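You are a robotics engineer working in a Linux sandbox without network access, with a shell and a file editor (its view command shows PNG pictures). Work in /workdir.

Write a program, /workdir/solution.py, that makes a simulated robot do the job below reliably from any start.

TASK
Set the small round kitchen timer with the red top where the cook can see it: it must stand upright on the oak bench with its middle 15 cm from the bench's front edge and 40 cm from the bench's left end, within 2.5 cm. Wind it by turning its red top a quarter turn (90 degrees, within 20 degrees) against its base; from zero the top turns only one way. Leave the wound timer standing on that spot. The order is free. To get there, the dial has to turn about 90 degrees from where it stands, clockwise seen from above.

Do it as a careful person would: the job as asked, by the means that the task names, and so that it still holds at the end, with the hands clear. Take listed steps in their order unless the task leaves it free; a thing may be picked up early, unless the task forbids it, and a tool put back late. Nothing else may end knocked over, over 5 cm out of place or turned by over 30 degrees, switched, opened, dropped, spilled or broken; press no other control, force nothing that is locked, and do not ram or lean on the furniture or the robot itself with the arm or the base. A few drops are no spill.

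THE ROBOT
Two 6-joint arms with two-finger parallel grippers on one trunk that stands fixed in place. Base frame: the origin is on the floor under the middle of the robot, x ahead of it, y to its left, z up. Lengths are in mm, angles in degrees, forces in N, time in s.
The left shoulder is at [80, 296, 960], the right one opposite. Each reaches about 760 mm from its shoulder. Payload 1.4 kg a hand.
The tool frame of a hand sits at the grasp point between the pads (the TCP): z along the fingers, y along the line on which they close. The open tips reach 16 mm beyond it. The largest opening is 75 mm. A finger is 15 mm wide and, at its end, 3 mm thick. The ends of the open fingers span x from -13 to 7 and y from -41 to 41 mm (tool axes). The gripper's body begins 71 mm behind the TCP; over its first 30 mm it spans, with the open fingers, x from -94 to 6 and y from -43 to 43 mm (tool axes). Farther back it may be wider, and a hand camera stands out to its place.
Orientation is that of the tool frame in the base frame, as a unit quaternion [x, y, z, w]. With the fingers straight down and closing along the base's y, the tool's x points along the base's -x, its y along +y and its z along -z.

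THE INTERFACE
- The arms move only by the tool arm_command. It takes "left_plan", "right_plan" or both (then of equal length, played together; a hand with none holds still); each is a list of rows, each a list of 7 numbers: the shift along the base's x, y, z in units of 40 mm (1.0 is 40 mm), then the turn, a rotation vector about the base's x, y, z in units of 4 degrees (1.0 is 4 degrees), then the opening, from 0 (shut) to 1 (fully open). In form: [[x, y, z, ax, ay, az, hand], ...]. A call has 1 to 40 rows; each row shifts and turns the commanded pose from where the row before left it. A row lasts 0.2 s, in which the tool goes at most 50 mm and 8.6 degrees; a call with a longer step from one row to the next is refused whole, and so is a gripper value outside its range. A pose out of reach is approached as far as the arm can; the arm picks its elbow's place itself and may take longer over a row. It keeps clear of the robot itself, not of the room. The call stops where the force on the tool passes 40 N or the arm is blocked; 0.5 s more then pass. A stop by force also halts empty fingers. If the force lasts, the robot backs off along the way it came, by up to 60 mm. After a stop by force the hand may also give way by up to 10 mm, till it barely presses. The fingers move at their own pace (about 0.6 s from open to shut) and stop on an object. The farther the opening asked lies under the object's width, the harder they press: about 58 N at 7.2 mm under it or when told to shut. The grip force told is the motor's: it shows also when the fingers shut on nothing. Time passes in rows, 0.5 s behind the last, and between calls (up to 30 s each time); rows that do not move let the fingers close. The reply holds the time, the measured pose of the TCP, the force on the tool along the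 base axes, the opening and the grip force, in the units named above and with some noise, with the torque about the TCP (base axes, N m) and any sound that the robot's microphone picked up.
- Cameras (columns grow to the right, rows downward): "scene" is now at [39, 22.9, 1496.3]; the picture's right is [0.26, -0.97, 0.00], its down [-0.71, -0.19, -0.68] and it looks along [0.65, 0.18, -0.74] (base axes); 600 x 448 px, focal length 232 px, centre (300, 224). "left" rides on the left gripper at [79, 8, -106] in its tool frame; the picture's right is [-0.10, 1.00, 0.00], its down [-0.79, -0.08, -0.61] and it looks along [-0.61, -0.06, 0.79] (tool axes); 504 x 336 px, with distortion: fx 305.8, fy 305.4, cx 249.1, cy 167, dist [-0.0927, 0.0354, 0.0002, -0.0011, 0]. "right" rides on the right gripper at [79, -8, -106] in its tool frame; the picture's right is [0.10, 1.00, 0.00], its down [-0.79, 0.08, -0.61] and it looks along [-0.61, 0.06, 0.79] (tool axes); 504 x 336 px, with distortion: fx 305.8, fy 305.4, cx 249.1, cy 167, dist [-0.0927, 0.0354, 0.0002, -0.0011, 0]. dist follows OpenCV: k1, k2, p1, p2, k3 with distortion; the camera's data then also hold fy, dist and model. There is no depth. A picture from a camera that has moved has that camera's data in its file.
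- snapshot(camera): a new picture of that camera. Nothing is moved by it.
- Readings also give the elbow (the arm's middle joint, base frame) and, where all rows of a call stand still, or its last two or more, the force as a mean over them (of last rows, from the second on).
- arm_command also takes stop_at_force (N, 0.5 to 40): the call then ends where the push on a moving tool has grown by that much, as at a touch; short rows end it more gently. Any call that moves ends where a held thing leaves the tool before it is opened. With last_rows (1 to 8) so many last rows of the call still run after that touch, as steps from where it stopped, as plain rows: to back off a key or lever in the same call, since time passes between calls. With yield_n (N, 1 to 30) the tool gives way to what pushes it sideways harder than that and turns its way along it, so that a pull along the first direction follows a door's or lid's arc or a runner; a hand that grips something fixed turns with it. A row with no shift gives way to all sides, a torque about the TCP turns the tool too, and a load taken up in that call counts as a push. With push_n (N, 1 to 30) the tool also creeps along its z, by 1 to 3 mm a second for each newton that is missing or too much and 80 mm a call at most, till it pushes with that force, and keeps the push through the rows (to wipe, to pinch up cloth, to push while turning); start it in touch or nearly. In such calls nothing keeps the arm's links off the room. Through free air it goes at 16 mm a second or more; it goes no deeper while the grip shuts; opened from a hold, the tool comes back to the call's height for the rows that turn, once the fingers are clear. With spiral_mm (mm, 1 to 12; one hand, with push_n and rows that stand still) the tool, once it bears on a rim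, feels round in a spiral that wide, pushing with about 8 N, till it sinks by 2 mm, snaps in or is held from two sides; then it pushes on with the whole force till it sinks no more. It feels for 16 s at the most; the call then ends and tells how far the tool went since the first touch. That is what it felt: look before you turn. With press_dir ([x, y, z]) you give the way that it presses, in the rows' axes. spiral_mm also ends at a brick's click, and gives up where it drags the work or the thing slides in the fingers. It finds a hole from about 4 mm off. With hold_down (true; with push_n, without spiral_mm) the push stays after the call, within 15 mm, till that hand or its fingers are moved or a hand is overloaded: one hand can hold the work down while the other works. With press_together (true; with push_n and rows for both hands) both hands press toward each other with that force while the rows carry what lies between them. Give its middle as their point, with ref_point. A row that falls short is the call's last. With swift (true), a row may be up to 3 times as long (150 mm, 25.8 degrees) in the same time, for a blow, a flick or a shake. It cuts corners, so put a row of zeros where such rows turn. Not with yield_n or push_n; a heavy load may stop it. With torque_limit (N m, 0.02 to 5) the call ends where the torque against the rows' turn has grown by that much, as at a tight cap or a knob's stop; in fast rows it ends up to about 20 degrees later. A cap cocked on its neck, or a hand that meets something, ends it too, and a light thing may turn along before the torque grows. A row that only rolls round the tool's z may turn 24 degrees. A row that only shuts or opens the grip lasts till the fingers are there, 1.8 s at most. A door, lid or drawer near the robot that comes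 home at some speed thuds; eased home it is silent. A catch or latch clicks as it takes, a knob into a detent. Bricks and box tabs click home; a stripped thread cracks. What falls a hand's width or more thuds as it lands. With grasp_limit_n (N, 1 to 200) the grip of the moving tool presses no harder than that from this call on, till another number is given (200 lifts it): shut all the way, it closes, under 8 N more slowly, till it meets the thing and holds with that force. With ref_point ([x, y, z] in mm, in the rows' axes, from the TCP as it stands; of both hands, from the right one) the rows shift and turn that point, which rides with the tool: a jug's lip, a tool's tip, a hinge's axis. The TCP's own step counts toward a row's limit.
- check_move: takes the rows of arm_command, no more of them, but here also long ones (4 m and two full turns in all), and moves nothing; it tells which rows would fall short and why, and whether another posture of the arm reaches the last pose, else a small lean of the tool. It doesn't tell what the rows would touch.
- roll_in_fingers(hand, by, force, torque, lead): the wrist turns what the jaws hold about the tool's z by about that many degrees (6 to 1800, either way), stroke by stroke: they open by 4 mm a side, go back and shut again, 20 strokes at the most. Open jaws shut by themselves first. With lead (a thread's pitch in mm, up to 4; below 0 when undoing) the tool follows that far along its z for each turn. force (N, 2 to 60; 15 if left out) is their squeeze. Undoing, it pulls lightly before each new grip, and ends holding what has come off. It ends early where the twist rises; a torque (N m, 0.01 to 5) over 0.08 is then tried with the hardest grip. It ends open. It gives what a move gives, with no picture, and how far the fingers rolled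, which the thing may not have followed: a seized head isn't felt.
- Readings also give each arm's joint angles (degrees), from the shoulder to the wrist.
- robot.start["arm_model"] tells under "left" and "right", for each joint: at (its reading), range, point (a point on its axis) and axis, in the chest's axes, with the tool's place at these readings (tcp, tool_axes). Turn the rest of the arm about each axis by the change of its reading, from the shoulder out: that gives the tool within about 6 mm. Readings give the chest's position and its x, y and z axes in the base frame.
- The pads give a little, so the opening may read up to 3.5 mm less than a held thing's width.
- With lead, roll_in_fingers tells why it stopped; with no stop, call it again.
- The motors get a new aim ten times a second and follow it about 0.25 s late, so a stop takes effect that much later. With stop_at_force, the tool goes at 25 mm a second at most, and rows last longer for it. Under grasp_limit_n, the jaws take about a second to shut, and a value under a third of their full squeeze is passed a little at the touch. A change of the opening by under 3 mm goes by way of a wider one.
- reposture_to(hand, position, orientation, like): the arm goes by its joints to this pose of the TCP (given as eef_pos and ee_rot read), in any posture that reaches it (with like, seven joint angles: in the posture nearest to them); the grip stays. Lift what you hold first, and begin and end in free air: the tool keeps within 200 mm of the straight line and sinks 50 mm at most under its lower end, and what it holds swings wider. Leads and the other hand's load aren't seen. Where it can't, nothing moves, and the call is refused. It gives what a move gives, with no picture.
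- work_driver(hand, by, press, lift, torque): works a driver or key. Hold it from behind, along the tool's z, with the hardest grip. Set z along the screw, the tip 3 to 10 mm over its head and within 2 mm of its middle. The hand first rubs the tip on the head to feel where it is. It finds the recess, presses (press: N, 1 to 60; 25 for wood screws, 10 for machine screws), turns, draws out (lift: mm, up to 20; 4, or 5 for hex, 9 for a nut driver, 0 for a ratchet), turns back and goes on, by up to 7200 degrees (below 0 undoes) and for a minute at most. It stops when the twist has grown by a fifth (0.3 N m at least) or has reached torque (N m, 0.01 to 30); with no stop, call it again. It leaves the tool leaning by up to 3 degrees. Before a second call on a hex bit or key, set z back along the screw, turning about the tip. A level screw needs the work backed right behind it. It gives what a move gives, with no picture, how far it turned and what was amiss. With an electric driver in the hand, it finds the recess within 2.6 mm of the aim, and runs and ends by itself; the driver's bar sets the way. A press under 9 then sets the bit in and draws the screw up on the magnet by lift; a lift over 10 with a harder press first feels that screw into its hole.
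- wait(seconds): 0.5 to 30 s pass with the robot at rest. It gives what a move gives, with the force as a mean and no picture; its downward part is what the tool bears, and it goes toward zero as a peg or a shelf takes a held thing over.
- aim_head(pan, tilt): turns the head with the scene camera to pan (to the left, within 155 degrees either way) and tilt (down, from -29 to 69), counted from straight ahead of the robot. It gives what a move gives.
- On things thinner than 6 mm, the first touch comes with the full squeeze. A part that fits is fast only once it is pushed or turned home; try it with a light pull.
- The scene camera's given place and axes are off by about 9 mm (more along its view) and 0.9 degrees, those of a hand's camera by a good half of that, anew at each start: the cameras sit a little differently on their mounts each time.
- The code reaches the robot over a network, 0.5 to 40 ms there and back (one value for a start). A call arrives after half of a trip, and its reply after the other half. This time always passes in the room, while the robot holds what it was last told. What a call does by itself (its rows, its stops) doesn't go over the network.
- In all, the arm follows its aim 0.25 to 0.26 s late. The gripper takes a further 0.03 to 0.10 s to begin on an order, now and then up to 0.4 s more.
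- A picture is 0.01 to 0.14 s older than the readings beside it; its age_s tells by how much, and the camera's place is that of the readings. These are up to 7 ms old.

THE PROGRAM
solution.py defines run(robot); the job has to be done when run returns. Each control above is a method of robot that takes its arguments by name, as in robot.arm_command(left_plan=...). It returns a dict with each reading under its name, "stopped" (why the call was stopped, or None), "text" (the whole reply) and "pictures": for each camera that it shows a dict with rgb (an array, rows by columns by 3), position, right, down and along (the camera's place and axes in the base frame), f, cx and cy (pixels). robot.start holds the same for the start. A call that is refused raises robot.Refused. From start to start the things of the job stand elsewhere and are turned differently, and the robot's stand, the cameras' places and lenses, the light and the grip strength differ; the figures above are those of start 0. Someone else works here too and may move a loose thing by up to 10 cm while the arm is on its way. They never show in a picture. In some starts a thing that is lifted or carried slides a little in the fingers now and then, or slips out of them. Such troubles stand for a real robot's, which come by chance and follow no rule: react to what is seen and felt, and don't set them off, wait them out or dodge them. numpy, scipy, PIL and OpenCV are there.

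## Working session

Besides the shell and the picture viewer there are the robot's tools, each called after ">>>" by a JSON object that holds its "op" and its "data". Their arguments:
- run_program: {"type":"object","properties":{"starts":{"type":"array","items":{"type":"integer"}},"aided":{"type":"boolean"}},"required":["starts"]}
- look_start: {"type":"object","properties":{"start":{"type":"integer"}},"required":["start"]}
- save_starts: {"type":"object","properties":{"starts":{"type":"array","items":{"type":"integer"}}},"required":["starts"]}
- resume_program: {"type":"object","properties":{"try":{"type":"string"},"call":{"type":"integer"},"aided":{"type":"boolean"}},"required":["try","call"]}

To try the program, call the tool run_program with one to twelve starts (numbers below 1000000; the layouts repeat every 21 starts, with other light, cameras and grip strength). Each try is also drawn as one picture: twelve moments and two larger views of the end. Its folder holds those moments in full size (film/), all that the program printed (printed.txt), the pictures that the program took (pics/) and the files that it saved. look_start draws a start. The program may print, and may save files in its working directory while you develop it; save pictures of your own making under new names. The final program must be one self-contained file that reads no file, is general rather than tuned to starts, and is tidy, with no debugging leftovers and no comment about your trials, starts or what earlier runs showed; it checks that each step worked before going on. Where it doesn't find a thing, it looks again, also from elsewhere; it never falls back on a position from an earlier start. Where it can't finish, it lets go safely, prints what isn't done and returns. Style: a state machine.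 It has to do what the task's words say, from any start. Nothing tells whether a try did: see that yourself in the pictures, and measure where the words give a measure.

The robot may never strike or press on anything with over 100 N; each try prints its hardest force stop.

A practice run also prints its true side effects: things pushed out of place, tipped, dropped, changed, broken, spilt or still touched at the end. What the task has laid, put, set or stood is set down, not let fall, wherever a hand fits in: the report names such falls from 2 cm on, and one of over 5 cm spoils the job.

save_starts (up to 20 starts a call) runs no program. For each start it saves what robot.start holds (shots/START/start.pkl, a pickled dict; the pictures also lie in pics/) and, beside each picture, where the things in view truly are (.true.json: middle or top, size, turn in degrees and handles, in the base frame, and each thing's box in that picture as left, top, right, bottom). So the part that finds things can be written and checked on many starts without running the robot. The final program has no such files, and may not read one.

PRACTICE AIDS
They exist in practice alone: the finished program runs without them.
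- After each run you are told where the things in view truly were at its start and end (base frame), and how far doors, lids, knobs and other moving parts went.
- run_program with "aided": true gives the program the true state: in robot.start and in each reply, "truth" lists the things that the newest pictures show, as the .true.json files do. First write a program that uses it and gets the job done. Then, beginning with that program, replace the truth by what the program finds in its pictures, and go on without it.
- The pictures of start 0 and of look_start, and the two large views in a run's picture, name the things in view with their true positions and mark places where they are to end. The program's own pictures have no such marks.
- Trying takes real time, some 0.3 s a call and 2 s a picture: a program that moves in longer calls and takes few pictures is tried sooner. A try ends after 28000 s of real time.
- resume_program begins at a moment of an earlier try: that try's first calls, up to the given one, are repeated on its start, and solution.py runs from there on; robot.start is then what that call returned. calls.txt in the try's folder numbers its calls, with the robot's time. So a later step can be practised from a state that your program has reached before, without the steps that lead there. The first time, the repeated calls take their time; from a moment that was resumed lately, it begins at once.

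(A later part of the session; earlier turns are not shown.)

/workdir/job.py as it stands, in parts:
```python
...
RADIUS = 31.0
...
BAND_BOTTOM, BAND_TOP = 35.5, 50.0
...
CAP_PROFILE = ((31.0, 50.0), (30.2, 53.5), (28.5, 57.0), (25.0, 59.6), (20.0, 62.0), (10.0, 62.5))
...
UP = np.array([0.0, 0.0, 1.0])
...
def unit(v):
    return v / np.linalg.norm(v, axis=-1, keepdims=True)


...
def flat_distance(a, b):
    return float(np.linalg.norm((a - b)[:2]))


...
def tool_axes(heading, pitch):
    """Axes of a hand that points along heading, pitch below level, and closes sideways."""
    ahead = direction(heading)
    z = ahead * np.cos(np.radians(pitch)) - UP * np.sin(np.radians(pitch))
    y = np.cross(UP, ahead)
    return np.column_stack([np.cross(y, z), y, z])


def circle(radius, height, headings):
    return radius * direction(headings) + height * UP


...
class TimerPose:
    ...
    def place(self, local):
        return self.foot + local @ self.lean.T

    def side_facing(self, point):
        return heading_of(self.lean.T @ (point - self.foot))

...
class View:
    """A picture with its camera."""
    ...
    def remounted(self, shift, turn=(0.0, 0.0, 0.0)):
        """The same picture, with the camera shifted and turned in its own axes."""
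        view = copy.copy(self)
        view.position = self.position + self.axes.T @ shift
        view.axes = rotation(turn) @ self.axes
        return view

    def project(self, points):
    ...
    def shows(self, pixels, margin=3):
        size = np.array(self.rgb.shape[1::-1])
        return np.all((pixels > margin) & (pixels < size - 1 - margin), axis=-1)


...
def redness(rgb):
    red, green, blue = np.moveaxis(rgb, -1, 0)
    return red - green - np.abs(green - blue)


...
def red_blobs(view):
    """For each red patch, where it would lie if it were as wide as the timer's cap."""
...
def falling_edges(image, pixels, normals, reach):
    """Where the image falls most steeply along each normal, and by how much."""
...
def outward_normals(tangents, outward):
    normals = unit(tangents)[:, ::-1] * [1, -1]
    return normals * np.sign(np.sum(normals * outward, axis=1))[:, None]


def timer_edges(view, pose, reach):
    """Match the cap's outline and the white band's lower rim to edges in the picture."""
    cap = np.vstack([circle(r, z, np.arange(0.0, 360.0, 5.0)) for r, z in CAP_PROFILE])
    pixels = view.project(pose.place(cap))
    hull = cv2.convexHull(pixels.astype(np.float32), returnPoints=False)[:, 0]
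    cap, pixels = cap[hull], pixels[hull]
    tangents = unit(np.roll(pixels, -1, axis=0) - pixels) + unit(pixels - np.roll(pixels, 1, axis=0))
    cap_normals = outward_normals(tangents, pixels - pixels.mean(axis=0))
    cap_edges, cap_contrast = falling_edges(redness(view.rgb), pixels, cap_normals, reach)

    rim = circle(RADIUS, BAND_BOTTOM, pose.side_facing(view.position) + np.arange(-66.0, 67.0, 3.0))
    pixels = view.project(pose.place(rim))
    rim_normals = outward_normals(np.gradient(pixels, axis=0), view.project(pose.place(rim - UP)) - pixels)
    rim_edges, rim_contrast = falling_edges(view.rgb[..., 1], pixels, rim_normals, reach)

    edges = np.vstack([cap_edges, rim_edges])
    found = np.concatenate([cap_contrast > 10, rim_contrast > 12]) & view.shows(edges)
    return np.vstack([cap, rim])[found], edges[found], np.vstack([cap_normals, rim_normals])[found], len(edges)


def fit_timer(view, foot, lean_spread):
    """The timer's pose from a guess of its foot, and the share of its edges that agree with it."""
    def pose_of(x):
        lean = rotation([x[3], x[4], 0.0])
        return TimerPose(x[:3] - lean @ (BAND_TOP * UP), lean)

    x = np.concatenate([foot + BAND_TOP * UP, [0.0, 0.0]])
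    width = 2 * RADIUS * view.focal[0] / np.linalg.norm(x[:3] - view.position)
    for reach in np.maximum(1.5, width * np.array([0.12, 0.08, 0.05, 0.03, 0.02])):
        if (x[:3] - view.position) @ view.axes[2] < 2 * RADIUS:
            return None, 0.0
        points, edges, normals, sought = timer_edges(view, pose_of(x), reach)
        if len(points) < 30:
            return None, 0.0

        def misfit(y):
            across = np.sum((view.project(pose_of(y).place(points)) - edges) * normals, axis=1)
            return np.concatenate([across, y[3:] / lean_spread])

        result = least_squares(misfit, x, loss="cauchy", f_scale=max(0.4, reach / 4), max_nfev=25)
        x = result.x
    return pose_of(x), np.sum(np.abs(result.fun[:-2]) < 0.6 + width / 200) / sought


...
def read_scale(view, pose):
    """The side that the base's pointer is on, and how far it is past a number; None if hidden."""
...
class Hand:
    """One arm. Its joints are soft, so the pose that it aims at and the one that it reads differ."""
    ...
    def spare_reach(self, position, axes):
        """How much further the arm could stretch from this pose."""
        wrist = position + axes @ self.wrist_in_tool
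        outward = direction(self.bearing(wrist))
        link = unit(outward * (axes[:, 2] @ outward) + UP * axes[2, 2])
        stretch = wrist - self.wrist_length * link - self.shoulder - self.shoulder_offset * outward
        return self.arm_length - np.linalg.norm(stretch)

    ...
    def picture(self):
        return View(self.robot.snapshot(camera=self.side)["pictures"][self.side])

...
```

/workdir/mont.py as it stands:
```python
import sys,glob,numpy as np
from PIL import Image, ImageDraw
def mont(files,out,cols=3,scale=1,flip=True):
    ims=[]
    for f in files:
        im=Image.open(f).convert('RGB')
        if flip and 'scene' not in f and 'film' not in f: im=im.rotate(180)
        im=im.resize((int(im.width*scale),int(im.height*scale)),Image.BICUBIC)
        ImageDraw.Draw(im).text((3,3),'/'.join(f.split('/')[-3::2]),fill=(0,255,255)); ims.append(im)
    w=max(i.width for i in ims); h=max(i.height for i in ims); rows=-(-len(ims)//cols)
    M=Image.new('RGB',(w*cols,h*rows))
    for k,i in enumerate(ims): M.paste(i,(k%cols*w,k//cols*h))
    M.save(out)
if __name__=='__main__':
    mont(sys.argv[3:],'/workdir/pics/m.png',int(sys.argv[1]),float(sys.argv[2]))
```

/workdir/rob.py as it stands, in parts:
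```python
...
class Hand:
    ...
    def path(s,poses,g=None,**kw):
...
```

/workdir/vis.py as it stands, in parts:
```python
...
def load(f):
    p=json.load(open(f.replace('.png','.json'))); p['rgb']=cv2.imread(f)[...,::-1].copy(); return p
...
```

```bash
cd /workdir && python3 -c "
import pickle
L=pickle.load(open('runs/007_start0/log.pkl','rb'))
for n,k,r in L:
    if n in (36,37,55,56,57,58,60,77,82): print(n,k); print(r['text']); print([k for k in r]); print()
"; cat runs/007_start0/calls.txt | sed -n 30,45p; python3 mont.py 3 1 runs/007_start0/pics/{037,039,041,049,072,103}_right.png
```

```text
36 arm_command
t: 49.2
left_eef_pos: [188.5, 523.7, 1037.7]
left_ee_rot: [-0.491, 0.854, 0.087, 0.147]
left_wrist_force: [-0.3, -2.3, -0.8]
left_wrist_torque: [0.02, 0.05, 0.06]
left_finger_gap: 75.1
left_grip_force: 0.0
left_joint angles: [-60.0, -10.2, 0.0, 100.5, 70.0, 90.1, -0.2]
left_elbow: [46.7, 277.2, 1219.1]
right_eef_pos: [727.9, -79.3, 953.3]
right_ee_rot: [-0.133, 0.848, 0.082, 0.506]
right_wrist_force: [-12.0, -3.3, -1.1]
right_wrist_torque: [0.05, -0.13, 0.02]
right_finger_gap: 75.0
right_grip_force: 0.1
right_joint angles: [18.3, 68.0, 0.0, 25.0, 25.3, 90.2, 0.4]
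right_elbow: [313.4, -218.5, 1058.1]
right joints allow a turn about the tool's z of: [110.0, -120.0]
chest position: [0.0, -0.1, 960.0]
chest axes: [[1.0, 0.0, 0.0], [0.0, 1.0, 0.0], [0.0, 0.0, 1.0]]
head pan, tilt: [0.1, 49.9]
['stopped', 'text', 't', 'left_eef_pos', 'left_ee_rot', 'left_wrist_force', 'left_wrist_torque', 'left_finger_gap', 'left_grip_force', 'left_joint angles', 'left_elbow', 'right_eef_pos', 'right_ee_rot', 'right_wrist_force', 'right_wrist_torque', 'right_finger_gap', 'right_grip_force', 'right_joint angles', 'right_elbow', "right joints allow a turn about the tool's z of", 'chest position', 'chest axes', 'head pan, tilt', 'truth']

37 arm_command
t: 50.0
left_eef_pos: [188.5, 524.0, 1037.5]
left_ee_rot: [-0.491, 0.854, 0.087, 0.147]
left_wrist_force: [0.1, -2.2, -0.6]
left_wrist_torque: [-0.02, 0.06, 0.01]
left_finger_gap: 75.1
left_grip_force: 0.0
left_joint angles: [-60.0, -10.2, 0.0, 100.5, 70.0, 90.1, -0.2]
left_elbow: [46.7, 277.2, 1219.1]
right_eef_pos: [729.9, -79.5, 966.2]
right_ee_rot: [-0.132, 0.844, 0.083, 0.514]
right_wrist_force: [-0.2, -0.1, 0.3]
right_wrist_torque: [0.01, -0.04, 0.01]
right_finger_gap: 75.0
right_grip_force: 0.0
right_joint angles: [18.2, 71.0, 0.0, 16.8, 29.6, 90.1, 0.4]
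right_elbow: [314.8, -218.1, 1046.0]
right joints allow a turn about the tool's z of: [30.0, -120.0]
chest position: [0.0, -0.1, 960.0]
chest axes: [[1.0, 0.0, 0.0], [0.0, 1.0, 0.0], [0.0, 0.0, 1.0]]
head pan, tilt: [0.1, 49.9]
['stopped', 'text', 't', 'left_eef_pos', 'left_ee_rot', 'left_wrist_force', 'left_wrist_torque', 'left_finger_gap', 'left_grip_force', 'left_joint angles', 'left_elbow', 'right_eef_pos', 'right_ee_rot', 'right_wrist_force', 'right_wrist_torque', 'right_finger_gap', 'right_grip_force', 'right_joint angles', 'right_elbow', "right joints allow a turn about the tool's z of", 'chest position', 'chest axes', 'head pan, tilt', 'truth']

55 arm_command
t: 76.2
left_eef_pos: [188.7, 524.4, 1037.8]
left_ee_rot: [-0.492, 0.853, 0.087, 0.148]
left_wrist_force: [-0.1, -1.5, -0.8]
left_wrist_torque: [-0.02, 0.03, 0.08]
left_finger_gap: 75.1
left_grip_force: 0.1
left_joint angles: [-60.1, -10.2, 0.0, 100.4, 69.9, 90.1, -0.2]
left_elbow: [46.7, 277.2, 1219.1]
right_eef_pos: [727.7, -80.9, 944.8]
right_ee_rot: [-0.133, 0.853, 0.081, 0.499]
right_wrist_force: [5.4, 2.5, -0.4]
right_wrist_torque: [-0.03, 0.11, 0.0]
right_finger_gap: 75.0
right_grip_force: 0.0
right_joint angles: [18.2, 69.4, 0.0, 23.5, 26.5, 90.1, 0.4]
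right_elbow: [314.1, -218.5, 1050.4]
right joints allow a turn about the tool's z of: [110.0, -120.0]
chest position: [0.0, -0.1, 960.0]
chest axes: [[1.0, 0.0, 0.0], [0.0, 1.0, 0.0], [0.0, 0.0, 1.0]]
head pan, tilt: [0.1, 49.9]
['stopped', 'text', 't', 'left_eef_pos', 'left_ee_rot', 'left_wrist_force', 'left_wrist_torque', 'left_finger_gap', 'left_grip_force', 'left_joint angles', 'left_elbow', 'right_eef_pos', 'right_ee_rot', 'right_wrist_force', 'right_wrist_torque', 'right_finger_gap', 'right_grip_force', 'right_joint angles', 'right_elbow', "right joints allow a turn about the tool's z of", 'chest position', 'chest axes', 'head pan, tilt', 'truth']

56 arm_command
t: 77.1
left_eef_pos: [188.7, 524.5, 1037.8]
left_ee_rot: [-0.492, 0.853, 0.087, 0.148]
left_wrist_force: [0.2, -1.4, 0.3]
left_wrist_torque: [-0.01, 0.03, 0.06]
left_finger_gap: 75.1
left_grip_force: 0.1
left_joint angles: [-60.1, -10.2, 0.0, 100.4, 69.9, 90.1, -0.2]
left_elbow: [46.7, 277.2, 1219.1]
right_eef_pos: [730.1, -79.0, 970.3]
right_ee_rot: [-0.131, 0.842, 0.084, 0.516]
right_wrist_force: [0.2, 0.3, 1.0]
right_wrist_torque: [-0.01, -0.02, 0.02]
right_finger_gap: 75.0
right_grip_force: 0.0
right_joint angles: [18.2, 71.1, 0.0, 15.9, 29.9, 90.1, 0.4]
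right_elbow: [318.5, -217.2, 1047.6]
right hand out of reach, approached as far as the arm can: row 2 (row 2: the arm is stretched; short by 8.0 mm and 0.0 degrees)
right joints allow a turn about the tool's z of: [110.0, -120.0]
chest position: [0.0, -0.1, 960.0]
chest axes: [[1.0, 0.0, 0.0], [0.0, 1.0, 0.0], [0.0, 0.0, 1.0]]
head pan, tilt: [0.1, 49.9]
['stopped', 'text', 't', 'left_eef_pos', 'left_ee_rot', 'left_wrist_force', 'left_wrist_torque', 'left_finger_gap', 'left_grip_force', 'left_joint angles', 'left_elbow', 'right_eef_pos', 'right_ee_rot', 'right_wrist_force', 'right_wrist_torque', 'right_finger_gap', 'right_grip_force', 'right_joint angles', 'right_elbow', 'right hand out of reach, approached as far as the arm can', "right joints allow a turn about the tool's z of", 'chest position', 'chest axes', 'head pan, tilt', 'truth']

57 arm_command
t: 78.1
left_eef_pos: [188.7, 524.4, 1037.8]
left_ee_rot: [-0.491, 0.854, 0.087, 0.148]
left_wrist_force: [-0.1, -0.4, 0.1]
left_wrist_torque: [-0.03, 0.05, 0.01]
left_finger_gap: 75.1
left_grip_force: 0.0
left_joint angles: [-60.1, -10.2, 0.0, 100.4, 69.9, 90.1, -0.2]
left_elbow: [46.7, 277.2, 1219.1]
right_eef_pos: [728.9, -80.3, 942.8]
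right_ee_rot: [-0.132, 0.85, 0.082, 0.503]
right_wrist_force: [12.9, 3.6, 0.0]
right_wrist_torque: [-0.04, 0.15, -0.01]
right_finger_gap: 75.0
right_grip_force: 0.1
right_joint angles: [18.2, 68.3, 0.0, 26.6, 23.8, 90.1, 0.4]
right_elbow: [310.4, -218.0, 1057.9]
right joints allow a turn about the tool's z of: [110.0, -120.0]
chest position: [0.0, -0.1, 960.0]
chest axes: [[1.0, 0.0, 0.0], [0.0, 1.0, 0.0], [0.0, 0.0, 1.0]]
head pan, tilt: [0.1, 49.9]
['stopped', 'text', 't', 'left_eef_pos', 'left_ee_rot', 'left_wrist_force', 'left_wrist_torque', 'left_finger_gap', 'left_grip_force', 'left_joint angles', 'left_elbow', 'right_eef_pos', 'right_ee_rot', 'right_wrist_force', 'right_wrist_torque', 'right_finger_gap', 'right_grip_force', 'right_joint angles', 'right_elbow', "right joints allow a turn about the tool's z of", 'chest position', 'chest axes', 'head pan, tilt', 'truth']

58 arm_command
t: 79.2
left_eef_pos: [188.7, 524.5, 1037.8]
left_ee_rot: [-0.492, 0.853, 0.087, 0.148]
left_wrist_force: [0.0, -0.4, -0.8]
left_wrist_torque: [-0.05, 0.03, 0.04]
left_finger_gap: 75.1
left_grip_force: 0.2
left_joint angles: [-60.1, -10.2, 0.0, 100.4, 69.9, 90.1, -0.2]
left_elbow: [46.7, 277.2, 1219.1]
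right_eef_pos: [728.9, -79.7, 967.4]
right_ee_rot: [-0.132, 0.845, 0.083, 0.511]
right_wrist_force: [-0.2, -0.2, 0.1]
right_wrist_torque: [0.0, -0.05, -0.02]
right_finger_gap: 75.0
right_grip_force: 0.0
right_joint angles: [18.2, 71.1, 0.0, 16.1, 30.4, 90.1, 0.4]
right_elbow: [316.1, -216.6, 1046.6]
right joints allow a turn about the tool's z of: [110.0, -120.0]
chest position: [0.0, -0.1, 960.0]
chest axes: [[1.0, 0.0, 0.0], [0.0, 1.0, 0.0], [0.0, 0.0, 1.0]]
head pan, tilt: [0.1, 49.9]
['stopped', 'text', 't', 'left_eef_pos', 'left_ee_rot', 'left_wrist_force', 'left_wrist_torque', 'left_finger_gap', 'left_grip_force', 'left_joint angles', 'left_elbow', 'right_eef_pos', 'right_ee_rot', 'right_wrist_force', 'right_wrist_torque', 'right_finger_gap', 'right_grip_force', 'right_joint angles', 'right_elbow', "right joints allow a turn about the tool's z of", 'chest position', 'chest axes', 'head pan, tilt', 'truth']

60 arm_command
t: 81.1
left_eef_pos: [188.7, 524.5, 1037.8]
left_ee_rot: [-0.492, 0.853, 0.087, 0.148]
left_wrist_force: [0.1, -0.6, -0.4]
left_wrist_torque: [0.0, -0.01, 0.05]
left_finger_gap: 75.1
left_grip_force: 0.1
left_joint angles: [-60.1, -10.2, 0.0, 100.4, 69.9, 90.1, -0.2]
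left_elbow: [46.7, 277.2, 1219.1]
right_eef_pos: [730.0, -80.6, 963.5]
right_ee_rot: [-0.132, 0.846, 0.083, 0.511]
right_wrist_force: [1.0, 1.1, 0.1]
right_wrist_torque: [0.0, 0.02, -0.01]
right_finger_gap: 75.0
right_grip_force: 0.1
right_joint angles: [18.1, 72.1, 0.0, 14.9, 30.8, 90.1, 0.4]
right_elbow: [317.1, -214.3, 1044.0]
right hand out of reach, approached as far as the arm can: row 2 (row 2: the arm is stretched; short by 5.0 mm and 0.0 degrees)
right joints allow a turn about the tool's z of: [110.0, -120.0]
chest position: [0.0, -0.1, 960.0]
chest axes: [[1.0, 0.0, 0.0], [0.0, 1.0, 0.0], [0.0, 0.0, 1.0]]
head pan, tilt: [0.1, 49.9]
['stopped', 'text', 't', 'left_eef_pos', 'left_ee_rot', 'left_wrist_force', 'left_wrist_torque', 'left_finger_gap', 'left_grip_force', 'left_joint angles', 'left_elbow', 'right_eef_pos', 'right_ee_rot', 'right_wrist_force', 'right_wrist_torque', 'right_finger_gap', 'right_grip_force', 'right_joint angles', 'right_elbow', 'right hand out of reach, approached as far as the arm can', "right joints allow a turn about the tool's z of", 'chest position', 'chest axes', 'head pan, tilt', 'truth']

77 arm_command
t: 105.8
left_eef_pos: [188.7, 524.6, 1037.8]
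left_ee_rot: [-0.492, 0.853, 0.088, 0.149]
left_wrist_force: [-0.2, -0.5, -0.1]
left_wrist_torque: [-0.04, 0.03, 0.04]
left_finger_gap: 75.1
left_grip_force: 0.1
left_joint angles: [-60.1, -10.1, 0.0, 100.4, 69.9, 90.1, -0.2]
left_elbow: [46.7, 277.2, 1219.1]
right_eef_pos: [730.5, -80.2, 969.7]
right_ee_rot: [-0.131, 0.842, 0.084, 0.517]
right_wrist_force: [-4.4, -1.3, 0.5]
right_wrist_torque: [0.02, -0.1, -0.03]
right_finger_gap: 75.0
right_grip_force: 0.0
right_joint angles: [18.1, 70.4, 0.0, 17.4, 29.1, 90.0, 0.4]
right_elbow: [313.2, -218.0, 1050.4]
right hand out of reach, approached as far as the arm can: row 2 (row 2: the arm is stretched; short by 6.0 mm and 0.0 degrees)
right joints allow a turn about the tool's z of: [30.0, -30.0]
chest position: [0.0, -0.1, 960.0]
chest axes: [[1.0, 0.0, 0.0], [0.0, 1.0, 0.0], [0.0, 0.0, 1.0]]
head pan, tilt: [0.1, 49.9]
['stopped', 'text', 't', 'left_eef_pos', 'left_ee_rot', 'left_wrist_force', 'left_wrist_torque', 'left_finger_gap', 'left_grip_force', 'left_joint angles', 'left_elbow', 'right_eef_pos', 'right_ee_rot', 'right_wrist_force', 'right_wrist_torque', 'right_finger_gap', 'right_grip_force', 'right_joint angles', 'right_elbow', 'right hand out of reach, approached as far as the arm can', "right joints allow a turn about the tool's z of", 'chest position', 'chest axes', 'head pan, tilt', 'truth']

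82 arm_command
t: 110.0
left_eef_pos: [188.7, 524.6, 1037.8]
left_ee_rot: [-0.492, 0.853, 0.088, 0.149]
left_wrist_force: [0.3, -1.2, -0.3]
left_wrist_torque: [-0.02, 0.02, 0.05]
left_finger_gap: 75.1
left_grip_force: 0.0
left_joint angles: [-60.1, -10.1, 0.0, 100.4, 69.9, 90.1, -0.2]
left_elbow: [46.7, 277.2, 1219.1]
right_eef_pos: [731.0, -81.0, 956.5]
right_ee_rot: [-0.132, 0.847, 0.083, 0.508]
right_wrist_force: [0.7, 1.1, 1.0]
right_wrist_torque: [-0.08, 0.07, -0.06]
right_finger_gap: 75.0
right_grip_force: 0.2
right_joint angles: [18.0, 72.7, 0.0, 15.0, 30.4, 89.9, 0.4]
right_elbow: [319.4, -215.8, 1037.2]
right hand out of reach, approached as far as the arm can: row 1 (row 1: the arm is stretched; short by 8.0 mm and 0.0 degrees)
right joints allow a turn about the tool's z of: [120.0, -120.0]
chest position: [0.0, -0.1, 960.0]
chest axes: [[1.0, 0.0, 0.0], [0.0, 1.0, 0.0], [0.0, 0.0, 1.0]]
head pan, tilt: [0.1, 49.9]
['stopped', 'text', 't', 'left_eef_pos', 'left_ee_rot', 'left_wrist_force', 'left_wrist_torque', 'left_finger_gap', 'left_grip_force', 'left_joint angles', 'left_elbow', 'right_eef_pos', 'right_ee_rot', 'right_wrist_force', 'right_wrist_torque', 'right_finger_gap', 'right_grip_force', 'right_joint angles', 'right_elbow', 'right hand out of reach, approached as far as the arm can', "right joints allow a turn about the tool's z of", 'chest position', 'chest axes', 'head pan, tilt', 'truth']

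30 43.7 s arm_command
31 43.8 s snapshot
32 45.8 s arm_command
33 45.8 s snapshot
34 47.5 s arm_command
35 47.5 s snapshot
36 49.2 s arm_command
37 50.0 s arm_command
38 50.7 s arm_command
39 51.6 s arm_command
40 52.5 s arm_command
41 53.2 s arm_command
42 53.3 s snapshot
43 55.5 s arm_command
44 58.1 s arm_command
45 62.6 s arm_command
```

View /workdir/pics/m.png

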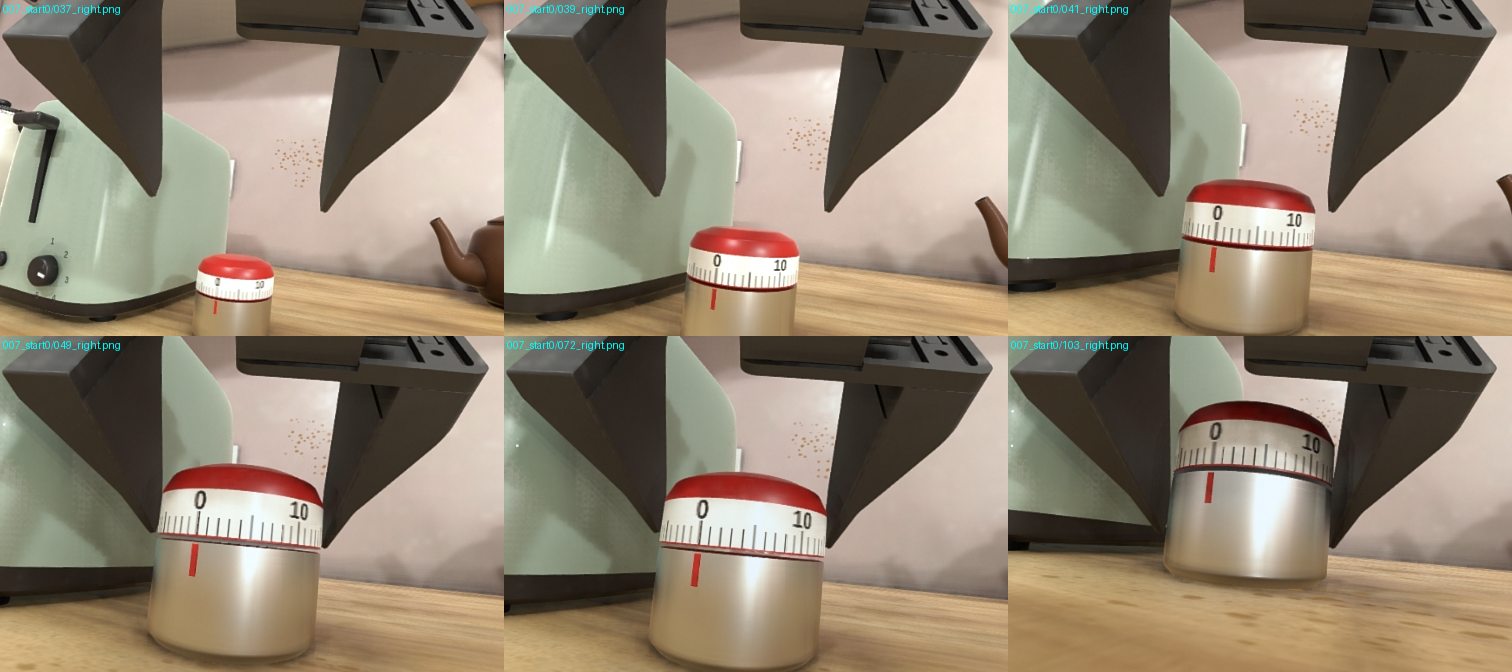

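```bash
cd /workdir && cat > dbg.py <<'E'
import sys, json, numpy as np, cv2, importlib
import job, vis
np.set_printoptions(precision=1,suppress=True,linewidth=200)
def view(png,shift=(0,0,0)): return job.View(vis.load(png)).remounted(np.array(shift,float))
def overlay(v,pose,S=2):
    im=cv2.resize(v.rgb.astype(np.uint8)[...,::-1],None,fx=S,fy=S,interpolation=cv2.INTER_CUBIC)
    if pose is not None:
        pts,edges,nn,sought=job.timer_edges(v,pose,4)
        for p,e,n in zip(v.project(pose.place(pts)),edges,nn):
            d=abs((p-e)@n)
            cv2.circle(im,tuple(((p+.5)*S).astype(int)),1,(255,0,0),-1)
            cv2.circle(im,tuple(((e+.5)*S).astype(int)),1,(0,255,0) if d<1.3 else (255,0,255),-1)
    return im[::-1,::-1]
if __name__=='__main__':
    ims=[]
    for n in ('041','049','072','103'):
        v=view(f'runs/007_start0/pics/{n}_right.png',(-7.1,0,5.2))
        ex=np.array([727,-80,910.])
        for foot in [p-job.CAP_MIDDLE*job.UP for p in job.red_blobs(v)[:2]]+[ex]:
            pose,share=job.fit_timer(v,foot,5.0); print(n,foot,pose and pose.foot,pose and pose.tilt,share, v.position)
        ims.append(overlay(v,pose)[130:660,200:780])
    cv2.imwrite('pics/d.png',np.vstack([np.hstack(ims[:2]),np.hstack(ims[2:])]))
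E
python3 dbg.py
```

```text
041 [721.8 -81.9 912.4] [727.2 -80.2 910.5] 2.256891810225339 0.968 [ 583.  -142.   954.3]
041 [725.2 -81.9 887.9] [ 738.6  -78.2 1004.2] 157.06316407773926 0.36 [ 583.  -142.   954.3]
041 [727. -80. 910.] [727.1 -80.2 910.5] 2.192528537916454 0.976 [ 583.  -142.   954.3]
049 [719.5 -87.1 915.8] [729.6 -81.5 911.9] 1.2991374306248018 0.568 [ 614.4 -133.1  941.8]
049 [3006.2 1334.7  808.4] None None 0.0 [ 614.4 -133.1  941.8]
049 [727. -80. 910.] [729.9 -81.3 911.9] 1.3995624800878688 0.576 [ 614.4 -133.1  941.8]
072 [719.3 -87.6 915. ] [729.4 -81.9 911.4] 1.1040628516624533 0.584 [ 614.9 -133.2  944.1]
072 [2941.4 1300.9  738.9] [1785.6  531.2  874.8] 95.33064552638972 0.5528455284552846 [ 614.9 -133.2  944.1]
072 [727. -80. 910.] [729.4 -81.8 911.4] 1.0934138699749802 0.592 [ 614.9 -133.2  944.1]
103 [733.8 -77.7 929.3] None None 0.0 [ 614.6 -134.9  924.4]
103 [3156.4 1425.1 1399. ] [2945.4 1284.6 1413.3] 66.4543339266646 0.6776859504132231 [ 614.6 -134.9  924.4]
103 [727. -80. 910.] [726.  -86.  913.1] 0.428067624946732 0.5447154471544715 [ 614.6 -134.9  924.4]
```

View /workdir/pics/d.png

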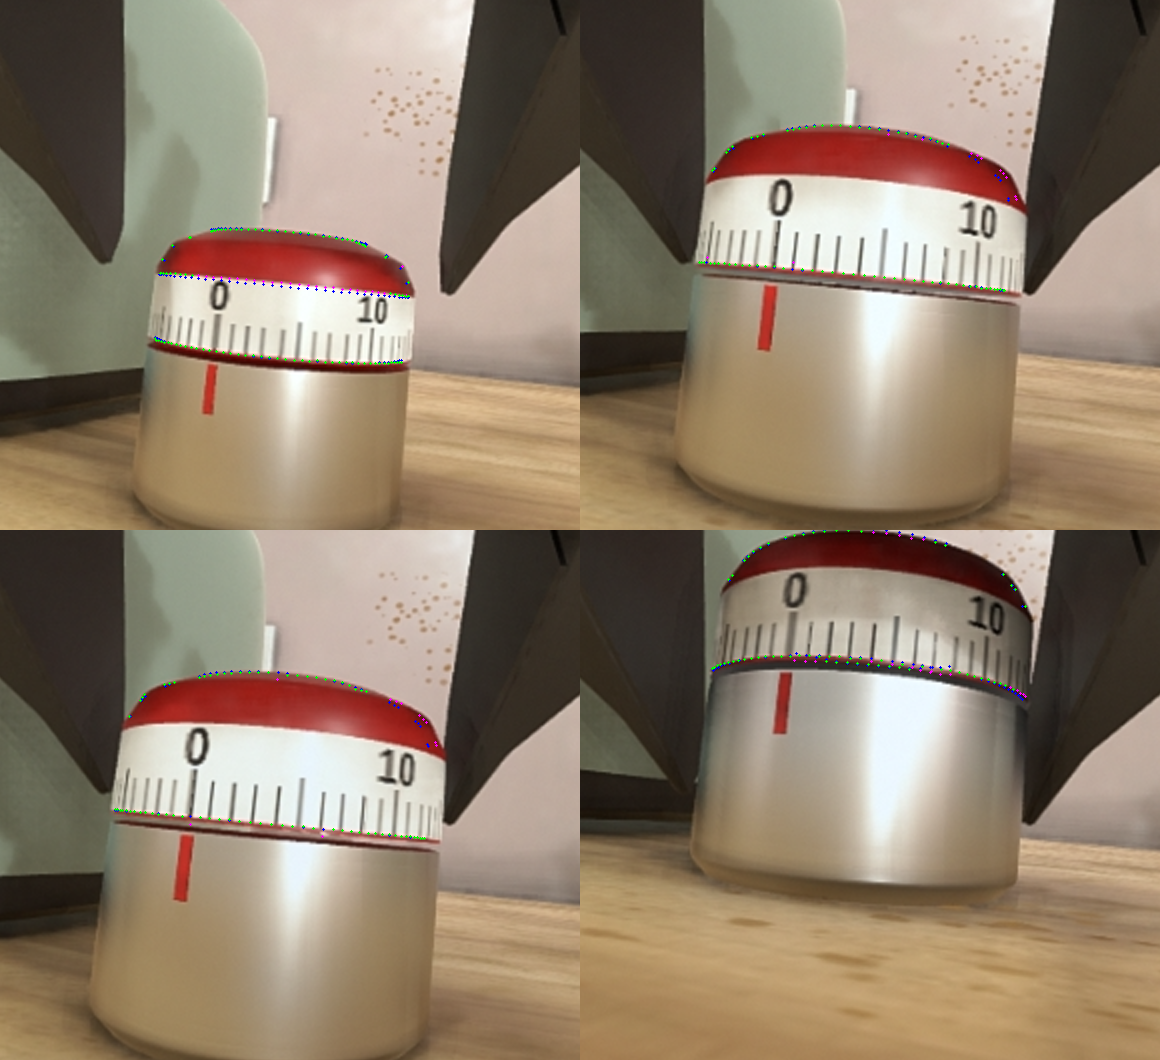

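```bash
cd /workdir && python3 - <<'E'
import pickle, numpy as np, job, json, glob
st=pickle.load(open('shots/0/start.pkl','rb'))
print(st['arm_model']['right']['range'])
class R: start=st
h=job.Hand(R,'right'); print(h.shoulder,h.shoulder_offset,h.arm_length,h.wrist_length,h.wrist_in_tool)
for p in ([729.1,-77.9,952.2],[730.7,-78.7,957.5],[731.2,-78.2,964.3],[729.8,-79.7,957.7]):
    print(p,h.spare_reach(np.array(p),job.tool_axes(18.1,28)))
for s in range(21):
    t=json.load(open(glob.glob(f'shots/{s}/pics/*scene.true.json')[0]))
    t=t if isinstance(t,list) else t.get('things',t)
    for x in t:
        if x['name']=='kitchen timer': c=np.array(x['centre']); print(s,c,round(job.flat_distance(c,h.shoulder)),end=' | ')
print()
for pitch in (20,24,28,32,36,40,45):
    for hh in (40,52):
        r=max(r for r in range(500,800) if h.spare_reach(h.shoulder*[1,1,0]+[r,0,904+hh],job.tool_axes(0,pitch))>5)
        print(pitch,hh,r,round(hh+(job.tool_axes(0,pitch)@job.HAND_CAMERA)[2]),end=' | ')
    print()
E
```

```text
[[-148.0, 173.0], [-88.0, 118.0], [0.0, 0.0], [2.0, 175.0], [-88.0, 88.0], [2.0, 178.0], [-118.0, 118.0]]
[  60.  -300.1  960. ] 20.014494747557332 516.2184733712834 73.99903944921157 [-4.39922339e+01 -2.30017378e-02 -1.66285680e+02]
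[729.1, -77.9, 952.2] 2.1690468444614908
[730.7, -78.7, 957.5] -0.5514124237525948
[731.2, -78.2, 964.3] -3.157547169431041
[729.8, -79.7, 957.7] 0.5090764658332319
0 [ 646. -139.  921.] 608 | 1 [ 542. -230.  921.] 487 | 2 [ 605. -296.  921.] 545 | 3 [ 621. -138.  921.] 584 | 4 [ 628. -268.  921.] 569 | 5 [ 640. -272.  921.] 581 | 6 [ 651. -262.  921.] 592 | 7 [ 568. -125.  921.] 537 | 8 [ 557. -334.  921.] 498 | 9 [ 520. -180.  921.] 475 | 10 [ 549. -154.  921.] 510 | 11 [ 608. -242.  921.] 551 | 12 [550. -43. 921.] 553 | 13 [ 621. -146.  921.] 582 | 14 [ 653. -267.  921.] 594 | 15 [ 606. -110.  921.] 578 | 16 [ 680. -219.  921.] 625 | 17 [ 702. -107.  921.] 670 | 18 [679. -72. 921.] 660 | 19 [574. -39. 921.] 577 | 20 [ 592. -186.  921.] 544 | 
20 40 730 2 | 20 52 727 14 | 
24 40 718 11 | 24 52 714 23 | 
28 40 704 20 | 28 52 700 32 | 
32 40 689 29 | 32 52 685 41 | 
36 40 673 38 | 36 52 669 50 | 
40 40 657 48 | 40 52 652 60 | 
45 40 635 59 | 45 52 630 71 | 
```

```bash
cd /workdir && python3 - <<'E'
s=open('job.py').read()
a=s.index('def timer_edges'); b=s.index('def fit_timer')
s=s[:a]+'''def timer_edges(view, pose, reach):
    """Match the cap's outline and both rims of the white band to edges in the picture."""
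    red = redness(view.rgb)
    cap = np.vstack([circle(r, z, np.arange(0.0, 360.0, 5.0)) for r, z in CAP_PROFILE])
    pixels = view.project(pose.place(cap))
    hull = cv2.convexHull(pixels.astype(np.float32), returnPoints=False)[:, 0]
    cap, pixels = cap[hull], pixels[hull]
    tangents = unit(np.roll(pixels, -1, axis=0) - pixels) + unit(pixels - np.roll(pixels, 1, axis=0))
    dome = cap[:, 2] > BAND_TOP
    points, normals = [cap[dome]], [outward_normals(tangents, pixels - pixels.mean(axis=0))[dome]]
    matches = [falling_edges(red, pixels[dome], normals[0], reach)]

    for height, image in ((BAND_TOP, red), (BAND_BOTTOM, view.rgb[..., 1])):
        rim = circle(RADIUS, height, pose.side_facing(view.position) + np.arange(-66.0, 67.0, 4.0))
        pixels = view.project(pose.place(rim))
        points.append(rim)
        normals.append(outward_normals(np.gradient(pixels, axis=0), view.project(pose.place(rim - UP)) - pixels))
        matches.append(falling_edges(image, pixels, normals[-1], reach))

    edges, contrast = (np.concatenate(parts) for parts in zip(*matches))
    found = (contrast > 10) & view.shows(edges)
    return np.vstack(points)[found], edges[found], np.vstack(normals)[found], len(edges)


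'''+s[b:]
open('job.py','w').write(s)
E
python3 dbg.py; python3 - <<'E'
import sys; sys.path.insert(0,'/workdir')
import os; os.chdir('/workdir')
from dbg import *
for n in ('037','039','041','049','060','062','064','072','083','085','087','095','103'):
    v=view(f'runs/007_start0/pics/{n}_right.png',(-7.1,0,5.2))
    pose,share=job.fit_timer(v,np.array([727,-80,910.]),5.0)
    print(n,pose and pose.foot,pose and job.Rotation.from_matrix(pose.lean).as_rotvec(degrees=True),round(share,2),pose and job.read_scale(v,pose))
E
```

```text
041 [721.8 -81.9 912.4] [723.4 -81.5 909.7] 0.5849182284931365 0.9811320754716981 [ 583.  -142.   954.3]
041 [725.2 -81.9 887.9] [805.4 -46.5 995.6] 173.32490230757665 0.5575221238938053 [ 583.  -142.   954.3]
041 [727. -80. 910.] [723.4 -81.5 909.6] 0.5902939045239268 0.9811320754716981 [ 583.  -142.   954.3]
049 [719.5 -87.1 915.8] [726.6 -83.9 911.5] 0.8717656131120805 0.8076923076923077 [ 614.4 -133.1  941.8]
049 [3006.2 1334.7  808.4] None None 0.0 [ 614.4 -133.1  941.8]
049 [727. -80. 910.] [726.6 -83.9 911.5] 0.896518500091642 0.8076923076923077 [ 614.4 -133.1  941.8]
072 [719.3 -87.6 915. ] [726.9 -84.  911.2] 0.8616163720073855 0.7884615384615384 [ 614.9 -133.2  944.1]
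072 [2941.4 1300.9  738.9] None None 0.0 [ 614.9 -133.2  944.1]
072 [727. -80. 910.] [726.9 -84.  911.3] 0.9079704548201638 0.7884615384615384 [ 614.9 -133.2  944.1]
103 [733.8 -77.7 929.3] None None 0.0 [ 614.6 -134.9  924.4]
103 [3156.4 1425.1 1399. ] None None 0.0 [ 614.6 -134.9  924.4]
103 [727. -80. 910.] [726.7 -85.9 913.6] 0.892730847756714 0.7941176470588235 [ 614.6 -134.9  924.4]
037 [724.  -77.6 908.7] [0.4 0.1 0. ] 1.0 (np.float64(-181.4839393206449), np.float64(-1.0362990819561755))
039 [723.3 -81.1 908.8] [0.2 0.4 0. ] 1.0 (np.float64(-181.53871772472553), np.float64(-1.0341485755693791))
041 [723.4 -81.5 909.6] [0.4 0.4 0. ] 0.98 (np.float64(-180.76657430010363), np.float64(-2.0408051661583726))
049 [726.6 -83.9 911.5] [ 0.7 -0.5  0. ] 0.81 (np.float64(-181.640175655605), np.float64(-2.011251566535395))
060 [724.4 -78.6 909.9] [ 0.6 -0.   0. ] 1.0 (np.float64(-181.33096079214656), np.float64(-0.7487551292804668))
062 [723.2 -82.2 909.3] [0.3 0.4 0. ] 1.0 (np.float64(-181.65128435363314), np.float64(-1.307532104962022))
064 [723.6 -81.4 909.2] [0.4 0.4 0. ] 0.97 (np.float64(-180.79214689392103), np.float64(-1.9156176079358556))
072 [726.9 -84.  911.3] [ 0.7 -0.6  0. ] 0.79 (np.float64(-181.6954361488049), np.float64(-1.890005411786857))
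083 [723.8 -78.2 910. ] [0.2 0.6 0. ] 1.0 (np.float64(-181.38653913278614), np.float64(-0.9032070905280403))
085 [723.5 -80.7 909.9] [0.3 0.3 0. ] 1.0 (np.float64(-181.71567289031134), np.float64(-1.9048211680529565))
087 [723.5 -81.7 909.6] [0.5 0.4 0. ] 0.97 (np.float64(-180.41442359917846), np.float64(-1.7885003532237502))
095 [725.6 -83.2 910.4] [0.4 0.2 0. ] 0.92 (np.float64(-181.64268545061893), np.float64(-1.6060276931765431))
103 [726.7 -85.9 913.6] [ 0.6 -0.6  0. ] 0.79 (np.float64(-181.51239702469312), np.float64(-3.5457102522454322))
```

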